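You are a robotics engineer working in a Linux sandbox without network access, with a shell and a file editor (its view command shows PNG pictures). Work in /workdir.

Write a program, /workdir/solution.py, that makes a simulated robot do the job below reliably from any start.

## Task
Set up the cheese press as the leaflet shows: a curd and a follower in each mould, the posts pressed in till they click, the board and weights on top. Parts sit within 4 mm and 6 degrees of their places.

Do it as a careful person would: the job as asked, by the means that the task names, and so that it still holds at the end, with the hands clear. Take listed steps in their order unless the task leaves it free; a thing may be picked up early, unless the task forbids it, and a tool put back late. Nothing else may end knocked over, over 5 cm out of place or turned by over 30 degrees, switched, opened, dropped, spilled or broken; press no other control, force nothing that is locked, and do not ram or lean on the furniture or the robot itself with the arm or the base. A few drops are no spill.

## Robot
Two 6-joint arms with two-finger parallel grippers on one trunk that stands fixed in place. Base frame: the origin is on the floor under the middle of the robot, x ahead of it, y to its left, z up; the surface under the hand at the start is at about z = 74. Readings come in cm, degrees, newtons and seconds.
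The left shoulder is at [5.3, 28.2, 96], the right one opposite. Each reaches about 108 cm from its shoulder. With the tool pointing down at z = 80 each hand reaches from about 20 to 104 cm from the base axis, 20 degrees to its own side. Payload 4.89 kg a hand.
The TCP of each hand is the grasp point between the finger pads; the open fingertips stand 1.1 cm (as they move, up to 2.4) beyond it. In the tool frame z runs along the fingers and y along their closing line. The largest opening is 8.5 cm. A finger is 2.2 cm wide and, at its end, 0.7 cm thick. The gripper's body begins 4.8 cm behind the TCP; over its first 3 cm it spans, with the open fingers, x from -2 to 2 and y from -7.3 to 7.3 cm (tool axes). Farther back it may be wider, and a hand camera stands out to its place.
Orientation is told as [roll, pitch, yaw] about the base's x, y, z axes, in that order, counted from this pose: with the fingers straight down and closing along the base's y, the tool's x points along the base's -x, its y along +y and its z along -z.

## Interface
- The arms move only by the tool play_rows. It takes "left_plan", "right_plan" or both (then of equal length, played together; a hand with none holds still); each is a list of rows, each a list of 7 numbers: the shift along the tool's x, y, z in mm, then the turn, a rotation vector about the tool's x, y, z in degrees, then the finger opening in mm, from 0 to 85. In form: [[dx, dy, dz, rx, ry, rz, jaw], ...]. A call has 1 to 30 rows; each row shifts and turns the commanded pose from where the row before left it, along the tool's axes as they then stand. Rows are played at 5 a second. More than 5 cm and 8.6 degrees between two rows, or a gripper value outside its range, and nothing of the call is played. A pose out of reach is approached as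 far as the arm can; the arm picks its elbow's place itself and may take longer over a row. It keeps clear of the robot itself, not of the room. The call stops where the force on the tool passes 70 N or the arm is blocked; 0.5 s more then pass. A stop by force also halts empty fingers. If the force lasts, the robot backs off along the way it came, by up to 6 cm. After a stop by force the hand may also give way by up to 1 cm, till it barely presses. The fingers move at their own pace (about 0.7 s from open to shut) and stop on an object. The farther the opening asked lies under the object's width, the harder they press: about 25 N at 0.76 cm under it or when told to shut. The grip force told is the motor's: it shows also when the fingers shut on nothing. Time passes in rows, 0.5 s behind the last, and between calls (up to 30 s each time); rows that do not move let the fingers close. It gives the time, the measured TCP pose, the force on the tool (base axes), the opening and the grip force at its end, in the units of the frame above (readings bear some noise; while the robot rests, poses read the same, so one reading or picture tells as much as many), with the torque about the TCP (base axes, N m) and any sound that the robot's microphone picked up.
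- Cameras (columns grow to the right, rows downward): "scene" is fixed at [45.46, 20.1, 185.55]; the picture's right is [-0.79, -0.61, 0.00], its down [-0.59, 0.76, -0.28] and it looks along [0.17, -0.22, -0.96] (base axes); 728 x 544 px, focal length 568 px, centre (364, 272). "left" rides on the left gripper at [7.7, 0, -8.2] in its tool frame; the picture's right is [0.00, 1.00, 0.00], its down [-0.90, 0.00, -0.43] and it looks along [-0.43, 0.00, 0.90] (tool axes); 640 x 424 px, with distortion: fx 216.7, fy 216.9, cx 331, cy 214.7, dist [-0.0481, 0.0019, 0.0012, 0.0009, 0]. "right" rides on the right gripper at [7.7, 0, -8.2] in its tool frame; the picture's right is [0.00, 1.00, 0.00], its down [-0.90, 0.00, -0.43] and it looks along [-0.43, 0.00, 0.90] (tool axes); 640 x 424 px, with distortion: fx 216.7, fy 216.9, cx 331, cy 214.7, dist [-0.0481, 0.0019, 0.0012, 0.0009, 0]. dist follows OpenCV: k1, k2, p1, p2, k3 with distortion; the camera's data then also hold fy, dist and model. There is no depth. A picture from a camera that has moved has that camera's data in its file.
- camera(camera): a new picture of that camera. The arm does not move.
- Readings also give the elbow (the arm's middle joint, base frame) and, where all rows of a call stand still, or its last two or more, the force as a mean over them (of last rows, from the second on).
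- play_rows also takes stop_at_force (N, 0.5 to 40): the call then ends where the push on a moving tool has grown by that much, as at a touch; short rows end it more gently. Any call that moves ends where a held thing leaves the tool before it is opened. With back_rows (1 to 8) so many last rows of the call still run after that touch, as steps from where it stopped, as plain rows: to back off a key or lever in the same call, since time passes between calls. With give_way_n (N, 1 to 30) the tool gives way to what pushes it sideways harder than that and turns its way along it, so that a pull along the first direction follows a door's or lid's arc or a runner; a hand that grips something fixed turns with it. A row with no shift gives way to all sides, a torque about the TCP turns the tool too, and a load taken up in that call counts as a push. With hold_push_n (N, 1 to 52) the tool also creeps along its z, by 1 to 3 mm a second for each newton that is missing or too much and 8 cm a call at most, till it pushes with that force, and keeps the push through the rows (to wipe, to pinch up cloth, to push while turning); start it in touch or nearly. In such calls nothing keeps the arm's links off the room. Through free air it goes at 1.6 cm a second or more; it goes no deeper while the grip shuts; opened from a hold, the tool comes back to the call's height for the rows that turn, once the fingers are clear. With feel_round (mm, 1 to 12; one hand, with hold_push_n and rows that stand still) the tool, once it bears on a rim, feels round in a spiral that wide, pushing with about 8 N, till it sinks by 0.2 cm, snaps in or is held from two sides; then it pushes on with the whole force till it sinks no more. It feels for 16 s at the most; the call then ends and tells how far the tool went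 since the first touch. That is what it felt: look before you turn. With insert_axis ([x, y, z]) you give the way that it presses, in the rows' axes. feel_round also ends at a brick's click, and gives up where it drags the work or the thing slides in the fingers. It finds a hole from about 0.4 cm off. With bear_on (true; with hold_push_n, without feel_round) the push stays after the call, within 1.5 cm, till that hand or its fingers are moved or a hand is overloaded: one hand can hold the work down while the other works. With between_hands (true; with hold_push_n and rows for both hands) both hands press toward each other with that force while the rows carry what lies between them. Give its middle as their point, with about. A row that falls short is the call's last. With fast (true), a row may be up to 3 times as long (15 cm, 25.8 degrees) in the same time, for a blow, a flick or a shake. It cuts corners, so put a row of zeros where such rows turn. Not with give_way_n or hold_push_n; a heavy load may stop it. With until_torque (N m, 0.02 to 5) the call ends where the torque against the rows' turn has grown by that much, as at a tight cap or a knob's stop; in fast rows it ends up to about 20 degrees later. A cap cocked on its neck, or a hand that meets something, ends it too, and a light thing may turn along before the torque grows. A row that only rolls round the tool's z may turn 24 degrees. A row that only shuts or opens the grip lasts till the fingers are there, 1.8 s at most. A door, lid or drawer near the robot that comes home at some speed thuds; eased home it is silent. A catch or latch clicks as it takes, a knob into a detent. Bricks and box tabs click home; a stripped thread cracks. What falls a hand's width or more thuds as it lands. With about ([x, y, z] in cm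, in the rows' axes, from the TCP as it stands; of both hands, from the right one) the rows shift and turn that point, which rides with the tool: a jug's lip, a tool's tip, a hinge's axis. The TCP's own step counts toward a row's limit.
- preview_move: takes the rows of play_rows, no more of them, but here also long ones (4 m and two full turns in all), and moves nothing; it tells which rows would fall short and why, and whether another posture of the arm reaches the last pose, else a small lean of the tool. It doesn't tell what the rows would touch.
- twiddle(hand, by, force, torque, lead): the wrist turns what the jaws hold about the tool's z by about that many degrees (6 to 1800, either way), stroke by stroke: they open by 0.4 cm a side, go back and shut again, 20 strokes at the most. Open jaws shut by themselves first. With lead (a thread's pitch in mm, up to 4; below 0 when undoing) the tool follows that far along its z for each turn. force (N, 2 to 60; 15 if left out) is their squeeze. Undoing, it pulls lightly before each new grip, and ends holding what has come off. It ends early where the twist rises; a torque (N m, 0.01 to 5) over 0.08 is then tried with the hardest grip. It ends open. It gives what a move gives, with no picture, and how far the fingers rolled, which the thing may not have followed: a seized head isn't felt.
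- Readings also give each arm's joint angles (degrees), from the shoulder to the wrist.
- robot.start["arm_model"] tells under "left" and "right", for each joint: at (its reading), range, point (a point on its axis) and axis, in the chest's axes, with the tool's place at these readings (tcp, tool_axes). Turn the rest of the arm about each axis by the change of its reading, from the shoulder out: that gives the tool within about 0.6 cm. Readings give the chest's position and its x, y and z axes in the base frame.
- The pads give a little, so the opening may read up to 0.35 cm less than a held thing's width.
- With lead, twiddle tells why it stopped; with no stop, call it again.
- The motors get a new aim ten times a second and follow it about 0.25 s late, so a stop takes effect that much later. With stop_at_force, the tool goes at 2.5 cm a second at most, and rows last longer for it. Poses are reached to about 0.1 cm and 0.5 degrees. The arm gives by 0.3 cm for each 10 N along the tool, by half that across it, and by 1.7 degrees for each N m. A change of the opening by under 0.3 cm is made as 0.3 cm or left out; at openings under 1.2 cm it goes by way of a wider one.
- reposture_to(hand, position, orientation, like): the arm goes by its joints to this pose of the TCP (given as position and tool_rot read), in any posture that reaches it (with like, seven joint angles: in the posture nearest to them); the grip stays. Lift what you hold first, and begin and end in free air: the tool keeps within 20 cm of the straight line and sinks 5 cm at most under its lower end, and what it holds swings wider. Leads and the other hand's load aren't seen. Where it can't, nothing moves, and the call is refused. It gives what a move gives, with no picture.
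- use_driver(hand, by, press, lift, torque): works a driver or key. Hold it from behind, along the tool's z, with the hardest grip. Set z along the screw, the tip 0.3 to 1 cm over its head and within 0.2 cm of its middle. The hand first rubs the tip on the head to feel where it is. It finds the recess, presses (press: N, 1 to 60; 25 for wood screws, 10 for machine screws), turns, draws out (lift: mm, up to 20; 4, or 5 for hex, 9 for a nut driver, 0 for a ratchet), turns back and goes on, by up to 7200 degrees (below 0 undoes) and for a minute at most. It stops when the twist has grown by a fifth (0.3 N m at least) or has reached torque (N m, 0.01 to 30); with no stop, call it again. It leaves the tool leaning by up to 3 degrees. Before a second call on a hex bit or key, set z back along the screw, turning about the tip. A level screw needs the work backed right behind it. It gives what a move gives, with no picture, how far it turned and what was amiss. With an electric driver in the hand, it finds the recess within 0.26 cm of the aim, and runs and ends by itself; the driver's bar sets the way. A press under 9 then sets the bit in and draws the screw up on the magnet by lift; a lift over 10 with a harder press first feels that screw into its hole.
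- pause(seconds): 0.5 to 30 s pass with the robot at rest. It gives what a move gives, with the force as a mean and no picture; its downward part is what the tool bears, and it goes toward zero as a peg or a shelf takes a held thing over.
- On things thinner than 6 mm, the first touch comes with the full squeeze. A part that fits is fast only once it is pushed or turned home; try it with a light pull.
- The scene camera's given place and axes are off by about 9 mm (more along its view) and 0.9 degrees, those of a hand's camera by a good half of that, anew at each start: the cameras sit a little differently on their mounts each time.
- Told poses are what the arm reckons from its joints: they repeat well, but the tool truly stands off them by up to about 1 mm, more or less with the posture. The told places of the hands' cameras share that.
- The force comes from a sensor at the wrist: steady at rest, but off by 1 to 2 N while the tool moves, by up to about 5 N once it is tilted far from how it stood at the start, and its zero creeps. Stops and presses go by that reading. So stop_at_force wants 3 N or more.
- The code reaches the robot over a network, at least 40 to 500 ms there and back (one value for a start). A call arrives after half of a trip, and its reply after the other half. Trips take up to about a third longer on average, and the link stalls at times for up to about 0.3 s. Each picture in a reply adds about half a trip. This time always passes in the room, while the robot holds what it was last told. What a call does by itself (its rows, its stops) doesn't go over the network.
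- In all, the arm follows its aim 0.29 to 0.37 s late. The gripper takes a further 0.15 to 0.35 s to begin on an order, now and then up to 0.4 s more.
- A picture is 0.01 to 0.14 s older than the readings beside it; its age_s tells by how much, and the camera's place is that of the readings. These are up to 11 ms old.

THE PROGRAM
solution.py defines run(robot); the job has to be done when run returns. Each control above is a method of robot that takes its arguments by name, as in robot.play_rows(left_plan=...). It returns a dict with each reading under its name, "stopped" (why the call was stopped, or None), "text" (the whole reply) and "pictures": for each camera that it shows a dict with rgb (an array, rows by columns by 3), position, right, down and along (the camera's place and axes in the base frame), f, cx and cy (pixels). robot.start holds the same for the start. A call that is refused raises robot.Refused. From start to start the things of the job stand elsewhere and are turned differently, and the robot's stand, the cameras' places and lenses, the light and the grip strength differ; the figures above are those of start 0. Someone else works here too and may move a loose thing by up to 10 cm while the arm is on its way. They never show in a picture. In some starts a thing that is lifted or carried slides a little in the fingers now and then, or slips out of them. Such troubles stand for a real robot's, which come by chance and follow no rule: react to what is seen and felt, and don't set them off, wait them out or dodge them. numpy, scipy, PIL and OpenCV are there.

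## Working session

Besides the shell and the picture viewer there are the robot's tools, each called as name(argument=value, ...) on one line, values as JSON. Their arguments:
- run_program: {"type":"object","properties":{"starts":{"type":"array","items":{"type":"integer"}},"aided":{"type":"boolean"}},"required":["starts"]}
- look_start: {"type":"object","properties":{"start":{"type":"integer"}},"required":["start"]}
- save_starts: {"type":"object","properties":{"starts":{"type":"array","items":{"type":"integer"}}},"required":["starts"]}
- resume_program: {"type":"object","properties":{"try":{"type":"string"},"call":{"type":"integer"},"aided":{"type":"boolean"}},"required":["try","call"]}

Start 0 reads:
t: 0.0
left_position: [60.6, 25.97, 100.84]
left_tool_rot: [0.0, 0.0, 0.0]
left_contact_force: [0.0, 0.0, 0.0]
left_ft_torque: [0.0, 0.0, 0.0]
left_gripper_width: 8.53
left_grasp_force: 0.1
left_joint angles: [2.7, 11.1, 0.0, 97.7, 108.8, 90.0, 2.7]
left_elbow: [14.2, 40.91, 137.71]
right_position: [60.24, -21.91, 100.34]
right_tool_rot: [0.0, 0.0, 0.0]
right_contact_force: [0.0, 0.0, 0.0]
right_ft_torque: [0.0, 0.0, 0.0]
right_gripper_width: 8.53
right_grasp_force: 0.1
right_joint angles: [6.9, 12.6, 0.0, 96.7, 109.3, 90.0, 6.9]
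right_elbow: [15.1, -40.19, 137.5]
chest position: [0.0, -0.01, 96.0]
chest axes: [[1.0, -0.0002, 0.0], [0.0002, 1.0, 0.0], [0.0, 0.0, 1.0]]
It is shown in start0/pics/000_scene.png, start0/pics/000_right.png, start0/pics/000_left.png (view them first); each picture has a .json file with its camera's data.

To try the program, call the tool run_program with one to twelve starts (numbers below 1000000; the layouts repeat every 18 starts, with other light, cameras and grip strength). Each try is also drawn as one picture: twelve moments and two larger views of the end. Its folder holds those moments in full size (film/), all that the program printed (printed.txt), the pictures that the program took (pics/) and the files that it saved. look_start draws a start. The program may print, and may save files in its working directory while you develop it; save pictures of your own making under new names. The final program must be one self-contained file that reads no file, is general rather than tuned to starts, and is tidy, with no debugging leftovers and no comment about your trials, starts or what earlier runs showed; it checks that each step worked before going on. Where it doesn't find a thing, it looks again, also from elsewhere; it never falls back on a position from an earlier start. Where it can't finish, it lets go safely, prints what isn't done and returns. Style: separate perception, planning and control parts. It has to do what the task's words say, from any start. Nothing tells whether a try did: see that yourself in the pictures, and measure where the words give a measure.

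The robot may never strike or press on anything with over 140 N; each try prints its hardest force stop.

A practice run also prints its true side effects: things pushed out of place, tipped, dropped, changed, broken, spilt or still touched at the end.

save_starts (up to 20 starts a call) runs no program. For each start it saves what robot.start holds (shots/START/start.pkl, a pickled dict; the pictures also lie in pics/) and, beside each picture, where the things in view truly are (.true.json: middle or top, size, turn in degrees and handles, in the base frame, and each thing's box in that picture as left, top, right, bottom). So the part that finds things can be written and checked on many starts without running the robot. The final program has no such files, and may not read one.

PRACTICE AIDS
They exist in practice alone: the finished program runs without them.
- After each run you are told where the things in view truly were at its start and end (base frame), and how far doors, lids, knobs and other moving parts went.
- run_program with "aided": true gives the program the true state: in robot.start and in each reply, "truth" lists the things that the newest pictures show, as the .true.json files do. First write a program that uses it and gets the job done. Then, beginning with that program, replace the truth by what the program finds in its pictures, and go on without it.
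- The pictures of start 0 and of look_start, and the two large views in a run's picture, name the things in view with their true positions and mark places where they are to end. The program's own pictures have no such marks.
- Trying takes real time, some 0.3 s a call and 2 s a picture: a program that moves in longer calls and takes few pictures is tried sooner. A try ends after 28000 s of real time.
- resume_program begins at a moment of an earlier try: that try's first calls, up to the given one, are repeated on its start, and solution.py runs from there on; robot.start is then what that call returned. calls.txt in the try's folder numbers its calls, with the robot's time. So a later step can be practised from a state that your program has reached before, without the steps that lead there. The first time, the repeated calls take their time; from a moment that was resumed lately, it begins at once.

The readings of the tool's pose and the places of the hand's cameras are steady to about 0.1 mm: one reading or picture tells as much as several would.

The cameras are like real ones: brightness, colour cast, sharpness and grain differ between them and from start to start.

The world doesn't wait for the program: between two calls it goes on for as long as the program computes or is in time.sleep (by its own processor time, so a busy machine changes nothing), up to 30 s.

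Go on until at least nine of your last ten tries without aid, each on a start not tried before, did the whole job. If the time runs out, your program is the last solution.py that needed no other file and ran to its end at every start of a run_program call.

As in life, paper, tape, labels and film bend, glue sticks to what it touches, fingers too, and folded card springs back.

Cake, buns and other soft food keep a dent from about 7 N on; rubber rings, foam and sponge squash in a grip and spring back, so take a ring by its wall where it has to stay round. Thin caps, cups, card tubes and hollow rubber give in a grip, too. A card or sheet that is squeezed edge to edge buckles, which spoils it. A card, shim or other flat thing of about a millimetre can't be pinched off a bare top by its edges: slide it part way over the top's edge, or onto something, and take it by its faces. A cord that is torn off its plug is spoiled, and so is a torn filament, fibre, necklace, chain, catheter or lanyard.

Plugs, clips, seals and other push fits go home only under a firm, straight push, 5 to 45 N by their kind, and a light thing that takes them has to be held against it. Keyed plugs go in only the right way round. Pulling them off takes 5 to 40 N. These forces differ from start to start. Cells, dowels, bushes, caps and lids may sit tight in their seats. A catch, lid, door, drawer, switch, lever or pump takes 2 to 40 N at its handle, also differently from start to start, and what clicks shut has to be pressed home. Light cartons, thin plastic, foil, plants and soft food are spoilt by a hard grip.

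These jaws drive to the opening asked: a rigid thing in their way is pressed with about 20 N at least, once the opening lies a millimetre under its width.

View /workdir/start0/pics/000_scene.png

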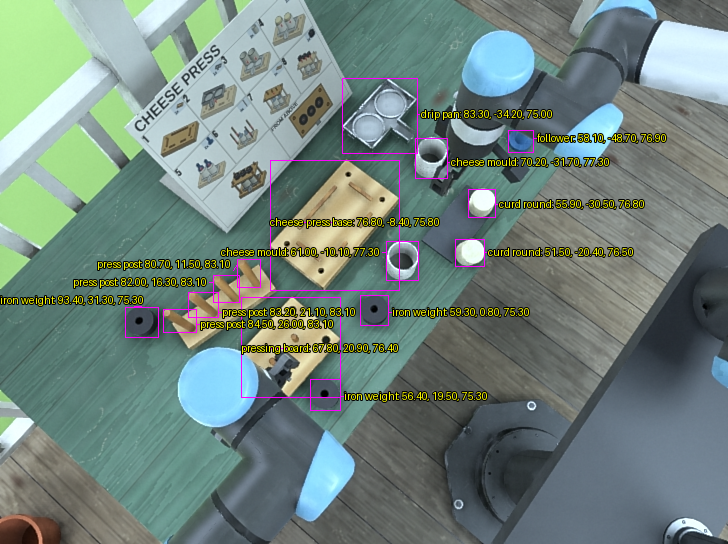

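View /workdir/start0/pics/000_right.png

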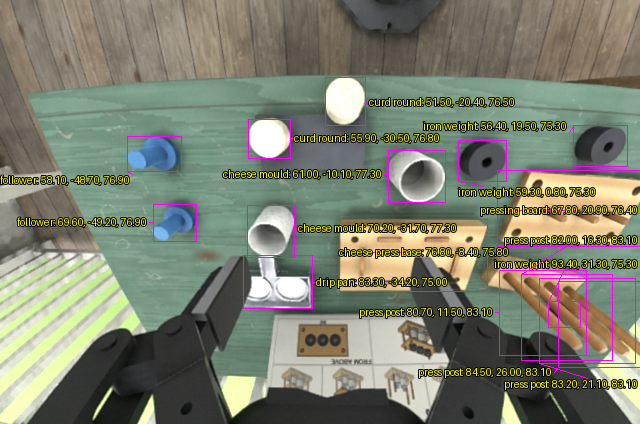

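View /workdir/start0/pics/000_left.png

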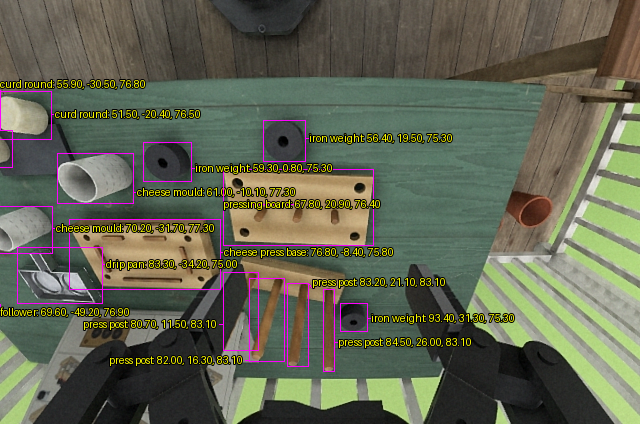

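```bash
cd /workdir; ls -laR . | head -50; for f in start0/pics/*.json; do echo $f; cat $f; echo; done; nproc; free -g; python3 -c "import cv2, scipy, numpy; print(cv2.__version__, scipy.__version__, numpy.__version__)"; pip list 2>/dev/null
```

```text
.:
total 16
drwxr-xr-x  4 agent agent 4096 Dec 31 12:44 .
drwxr-xr-x 22 root  root  4096 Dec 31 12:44 ..
drwxr-xr-x  2 agent agent 4096 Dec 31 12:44 pics
drwxr-xr-x  3 agent agent 4096 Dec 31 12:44 start0

./pics:
total 8
drwxr-xr-x 2 agent agent 4096 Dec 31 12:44 .
drwxr-xr-x 4 agent agent 4096 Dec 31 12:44 ..

./start0:
total 12
drwxr-xr-x 3 agent agent 4096 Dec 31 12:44 .
drwxr-xr-x 4 agent agent 4096 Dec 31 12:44 ..
drwxr-xr-x 2 agent agent 4096 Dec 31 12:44 pics

./start0/pics:
total 1460
drwxr-xr-x 2 agent agent   4096 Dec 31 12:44 .
drwxr-xr-x 3 agent agent   4096 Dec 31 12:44 ..
-rw-r--r-- 1 agent agent    273 Jan  1  1970 000_left.json
-rw-r--r-- 1 agent agent 455203 Jan  1  1970 000_left.png
-rw-r--r-- 1 agent agent    273 Jan  1  1970 000_right.json
-rw-r--r-- 1 agent agent 390876 Jan  1  1970 000_right.png
-rw-r--r-- 1 agent agent    194 Jan  1  1970 000_scene.json
-rw-r--r-- 1 agent agent 620770 Jan  1  1970 000_scene.png
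start0/pics/000_left.json
{"position": [52.88, 25.98, 109.04], "right": [-0.0003, 1.0, -0.0006], "down": [0.9026, 0.0006, 0.4304], "along": [0.4304, -0.0004, -0.9026], "f": 216.7, "cx": 331.0, "cy": 214.7, "fy": 216.9, "dist": [-0.0481, 0.0019, 0.0012, 0.0009, 0], "model": "radial", "age_s": 0.103}
start0/pics/000_right.json
{"position": [52.6, -21.96, 108.56], "right": [-0.0007, 1.0, -0.0006], "down": [0.9026, 0.0009, 0.4306], "along": [0.4306, -0.0003, -0.9026], "f": 216.7, "cx": 331.0, "cy": 214.7, "fy": 216.9, "dist": [-0.0481, 0.0019, 0.0012, 0.0009, 0], "model": "radial", "age_s": 0.104}
start0/pics/000_scene.json
{"position": [45.46, 20.1, 185.55], "right": [-0.7915, -0.6111, 0.0], "down": [-0.5871, 0.7604, -0.2779], "along": [0.1698, -0.22, -0.9606], "f": 567.6, "cx": 364.0, "cy": 272.0, "age_s": 0.102}
2
               total        used        free      shared  buff/cache   available
Mem:               3           0           3           0           0           3
Swap:              0           0           0
4.12.0 1.16.1 2.3.5
```

save_starts(starts=[0,1,2,3,4,5,6,7,8,9,10,11,12,13,14,15,16,17])

```text
shots/0: start.pkl, pics/000_scene.true.json, pics/000_right.true.json, pics/000_left.true.json
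shots/1: start.pkl, pics/000_scene.true.json, pics/000_right.true.json, pics/000_left.true.json
shots/2: start.pkl, pics/000_scene.true.json, pics/000_right.true.json, pics/000_left.true.json
shots/3: start.pkl, pics/000_scene.true.json, pics/000_right.true.json, pics/000_left.true.json
shots/4: start.pkl, pics/000_scene.true.json, pics/000_right.true.json, pics/000_left.true.json
shots/5: start.pkl, pics/000_scene.true.json, pics/000_right.true.json, pics/000_left.true.json
shots/6: start.pkl, pics/000_scene.true.json, pics/000_right.true.json, pics/000_left.true.json
shots/7: start.pkl, pics/000_scene.true.json, pics/000_right.true.json, pics/000_left.true.json
shots/8: start.pkl, pics/000_scene.true.json, pics/000_right.true.json, pics/000_left.true.json
shots/9: start.pkl, pics/000_scene.true.json, pics/000_right.true.json, pics/000_left.true.json
shots/10: start.pkl, pics/000_scene.true.json, pics/000_right.true.json, pics/000_left.true.json
shots/11: start.pkl, pics/000_scene.true.json, pics/000_right.true.json, pics/000_left.true.json
shots/12: start.pkl, pics/000_scene.true.json, pics/000_right.true.json, pics/000_left.true.json
shots/13: start.pkl, pics/000_scene.true.json, pics/000_right.true.json, pics/000_left.true.json
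shots/14: start.pkl, pics/000_scene.true.json, pics/000_right.true.json, pics/000_left.true.json
shots/15: start.pkl, pics/000_scene.true.json, pics/000_right.true.json, pics/000_left.true.json
shots/16: start.pkl, pics/000_scene.true.json, pics/000_right.true.json, pics/000_left.true.json
shots/17: start.pkl, pics/000_scene.true.json, pics/000_right.true.json, pics/000_left.true.json
```

```bash
cd /workdir; ls -R shots/0; python3 -c "
import json,pickle
d=json.load(open('shots/0/pics/000_scene.true.json'))
print(type(d))
for x in (d if isinstance(d,list) else d.items()): print(x)
s=pickle.load(open('shots/0/start.pkl','rb'))
for k,v in s.items():
    if k=='pictures':
        for c,p in v.items(): print(c,{a:(b if a!='rgb' else b.shape) for a,b in p.items()})
    else: print(k,v)
"
```

```text
shots/0:
pics
start.pkl

shots/0/pics:
000_left.json
000_left.png
000_left.true.json
000_right.json
000_right.png
000_right.true.json
000_scene.json
000_scene.png
000_scene.true.json
<class 'dict'>
('time_s', 0.0)
('things', [{'name': 'cheese press base', 'centre': [76.8, -8.4, 75.8], 'size': [24.4, 14.0, 3.6], 'yaw': -90.0, 'tilt': 0, 'foot_top_z': [74.0, 77.6], 'box': [270, 160, 399, 290]}, {'name': 'drip pan', 'centre': [83.3, -34.2, 75.0], 'size': [15.6, 13.0, 2.0], 'yaw': -90.0, 'tilt': 0, 'foot_top_z': [74.0, 76.0], 'box': [342, 78, 417, 153]}, {'name': 'cheese mould', 'centre': [70.2, -31.7, 77.3], 'size': [6.0, 6.0, 6.6], 'yaw': -96.0, 'tilt': 0, 'foot_top_z': [74.0, 80.6], 'box': [415, 138, 447, 178]}, {'name': 'curd round', 'centre': [51.5, -20.4, 76.5], 'size': [4.9, 4.9, 4.0], 'yaw': 83.0, 'tilt': 15, 'foot_top_z': [73.9, 79.1], 'box': [455, 239, 484, 266]}, {'name': 'follower', 'centre': [69.6, -49.2, 76.9], 'size': [5.1, 5.1, 5.8], 'yaw': 67.0, 'tilt': 0, 'foot_top_z':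 [74.0, 79.8]}, {'name': 'cheese mould', 'centre': [61.0, -10.1, 77.3], 'size': [6.0, 6.0, 6.6], 'yaw': 119.0, 'tilt': 0, 'foot_top_z': [74.0, 80.6], 'box': [386, 241, 418, 280]}, {'name': 'curd round', 'centre': [55.9, -30.5, 76.8], 'size': [4.9, 4.9, 4.0], 'yaw': 94.0, 'tilt': 0, 'foot_top_z': [74.8, 78.8], 'box': [468, 189, 495, 217]}, {'name': 'follower', 'centre': [58.1, -48.7, 76.9], 'size': [5.1, 5.1, 5.8], 'yaw': -172.0, 'tilt': 0, 'foot_top_z': [74.0, 79.8], 'box': [508, 130, 533, 152]}, {'name': 'pressing board', 'centre': [67.8, 20.9, 76.4], 'size': [23.6, 12.8, 4.8], 'yaw': -92.0, 'tilt': 0, 'foot_top_z': [74.0, 78.8], 'box': [241, 297, 340, 397]}, {'name': 'iron weight', 'centre': [56.4, 19.5, 75.3], 'size': [5.5, 5.5, 2.7], 'yaw': 91.0, 'tilt': 0, 'foot_top_z': [74.0, 76.7], 'box': [310, 379, 340, 410]}, {'name': 'iron weight', 'centre': [93.4, 31.3, 75.3], 'size': [5.5, 5.5, 2.7], 'yaw': -106.0, 'tilt': 0, 'foot_top_z': [74.0, 76.7], 'box': [125, 307, 158, 337]}, {'name': 'iron weight', 'centre': [59.3, 0.8, 75.3], 'size': [5.5, 5.5, 2.7], 'yaw': -82.0, 'tilt': 0, 'foot_top_z': [74.0, 76.7], 'box': [360, 295, 388, 325]}, {'name': 'press post', 'centre': [84.5, 26.0, 83.1], 'size': [1.6, 1.6, 16.1], 'yaw': -105.0, 'tilt': 0, 'foot_top_z': [75.1, 91.2], 'box': [163, 309, 196, 332]}, {'name': 'press post', 'centre': [83.2, 21.1, 83.1], 'size': [1.6, 1.6, 16.1], 'yaw': -105.0, 'tilt': 0, 'foot_top_z': [75.1, 91.2], 'box': [188, 292, 218, 317]}, {'name': 'press post', 'centre': [82.0, 16.3, 83.1], 'size': [1.6, 1.6, 16.1], 'yaw': -105.0, 'tilt': 0, 'foot_top_z': [75.1, 91.2], 'box': [213, 275, 239, 302]}, {'name': 'press post', 'centre': [80.7, 11.5, 83.1], 'size': [1.6, 1.6, 16.1], 'yaw': -105.0, 'tilt': 0, 'foot_top_z': [75.1, 91.2], 'box': [237, 259, 260, 287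]}])
stopped None
text t: 0.0
left_position: [60.6, 25.97, 100.84]
left_tool_rot: [0.0, 0.0, 0.0]
left_contact_force: [0.0, 0.0, 0.0]
left_ft_torque: [0.0, 0.0, 0.0]
left_gripper_width: 8.53
left_grasp_force: 0.1
left_joint angles: [2.7, 11.1, 0.0, 97.7, 108.8, 90.0, 2.7]
left_elbow: [14.2, 40.91, 137.71]
right_position: [60.24, -21.91, 100.34]
right_tool_rot: [0.0, 0.0, 0.0]
right_contact_force: [0.0, 0.0, 0.0]
right_ft_torque: [0.0, 0.0, 0.0]
right_gripper_width: 8.53
right_grasp_force: 0.1
right_joint angles: [6.9, 12.6, 0.0, 96.7, 109.3, 90.0, 6.9]
right_elbow: [15.1, -40.19, 137.5]
chest position: [0.0, -0.01, 96.0]
chest axes: [[1.0, -0.0002, 0.0], [0.0002, 1.0, 0.0], [0.0, 0.0, 1.0]]
t 0.0
left_position [60.6, 25.97, 100.84]
left_tool_rot [0.0, 0.0, 0.0]
left_contact_force [0.0, 0.0, 0.0]
left_ft_torque [0.0, 0.0, 0.0]
left_gripper_width 8.53
left_grasp_force 0.1
left_joint angles [2.7, 11.1, 0.0, 97.7, 108.8, 90.0, 2.7]
left_elbow [14.2, 40.91, 137.71]
right_position [60.24, -21.91, 100.34]
right_tool_rot [0.0, 0.0, 0.0]
right_contact_force [0.0, 0.0, 0.0]
right_ft_torque [0.0, 0.0, 0.0]
right_gripper_width 8.53
right_grasp_force 0.1
right_joint angles [6.9, 12.6, 0.0, 96.7, 109.3, 90.0, 6.9]
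right_elbow [15.1, -40.19, 137.5]
chest position [0.0, -0.01, 96.0]
chest axes [[1.0, -0.0002, 0.0], [0.0002, 1.0, 0.0], [0.0, 0.0, 1.0]]
scene {'position': array([ 45.46,  20.1 , 185.55]), 'right': array([-0.7915, -0.6111,  0.    ]), 'down': array([-0.5871,  0.7604, -0.2779]), 'along': array([ 0.1698, -0.22  , -0.9606]), 'f': 567.6, 'cx': 364.0, 'cy': 272.0, 'age_s': 0.102, 'rgb': (544, 728, 3)}
right {'position': array([ 52.6 , -21.96, 108.56]), 'right': array([-7.e-04,  1.e+00, -6.e-04]), 'down': array([9.026e-01, 9.000e-04, 4.306e-01]), 'along': array([ 4.306e-01, -3.000e-04, -9.026e-01]), 'f': 216.7, 'cx': 331.0, 'cy': 214.7, 'fy': 216.9, 'dist': array([-0.0481,  0.0019,  0.0012,  0.0009,  0.    ]), 'model': 'radial', 'age_s': 0.104, 'rgb': (424, 640, 3)}
left {'position': array([ 52.88,  25.98, 109.04]), 'right': array([-3.e-04,  1.e+00, -6.e-04]), 'down': array([9.026e-01, 6.000e-04, 4.304e-01]), 'along': array([ 4.304e-01, -4.000e-04, -9.026e-01]), 'f': 216.7, 'cx': 331.0, 'cy': 214.7, 'fy': 216.9, 'dist': array([-0.0481,  0.0019,  0.0012,  0.0009,  0.    ]), 'model': 'radial', 'age_s': 0.103, 'rgb': (424, 640, 3)}
arm_model {'left': {'at': [2.72, 11.12, 0.0, 97.72, 108.85, 89.98, 2.73], 'range': [[-170.0, 170.0], [-95.0, 112.0], [0.0, 0.0], [2.0, 164.0], [-66.0, 273.0], [-170.0, 170.0], [-175.0, 175.0]], 'point': [[6.0, 42.0, 0.0], [5.35, 28.22, 0.0], [5.35, 28.22, 0.0], [14.16, 40.91, 41.7], [51.22, 39.15, 29.04], [50.61, 26.46, 29.04], [60.6, 25.99, 19.04]], 'axis': [[0.0, 0.0, -1.0], [0.0475, 0.9989, 0.0], [0.0, 0.0, 0.0], [0.0475, 0.9989, 0.0], [-0.0475, -0.9989, 0.0], [0.9989, -0.0475, 0.0001], [-0.0001, 0.0003, 1.0]], 'slides': [False, False, False, False, False, False, False], 'tcp': [60.6, 25.98, 4.84], 'tool_axes': [[-1.0, -0.0001, -0.0001], [-0.0001, 1.0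, -0.0003], [0.0001, -0.0003, -1.0]]}, 'right': {'at': [6.94, 12.62, 0.0, 96.65, 109.28, 90.03, 6.93], 'range': [[-170.0, 170.0], [-95.0, 112.0], [0.0, 0.0], [2.0, 164.0], [-66.0, 273.0], [-170.0, 170.0], [-175.0, 175.0]], 'point': [[6.0, -42.0, 0.0], [4.33, -28.3, 0.0], [4.33, -28.3, 0.0], [15.13, -40.18, 41.47], [51.87, -35.71, 28.53], [50.33, -23.1, 28.53], [60.26, -21.9, 18.54]], 'axis': [[0.0, 0.0, 1.0], [-0.1209, 0.9927, 0.0], [0.0, 0.0, 0.0], [-0.1209, 0.9927, 0.0], [0.1209, -0.9927, 0.0], [-0.9927, -0.1209, -0.0002], [0.0002, -0.0005, -1.0]], 'slides': [False, False, False, False, False, False, False], 'tcp': [60.26, -21.91, 4.33], 'tool_axes': [[-1.0, -0.0003, -0.0002], [-0.0003, 1.0, -0.0005], [0.0002, -0.0005, -1.0]]}}
```

```bash
cd /workdir; cat > mont.py <<'E'
import pickle, numpy as np, cv2, sys
from PIL import Image
for k in range(3):
    ims=[pickle.load(open(f'shots/{i}/start.pkl','rb'))['pictures']['scene']['rgb'] for i in range(6*k,6*k+6)]
    Image.fromarray(np.vstack([np.hstack(ims[:3]),np.hstack(ims[3:])])).save(f'pics/m{k}.png')
s=pickle.load(open('shots/0/start.pkl','rb'))['pictures']['scene']['rgb']
Image.fromarray(cv2.resize(s[0:250,110:430],None,fx=5,fy=5,interpolation=cv2.INTER_CUBIC)).save('pics/leaf.png')
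E
python3 mont.py
```

```text
(no output)
```

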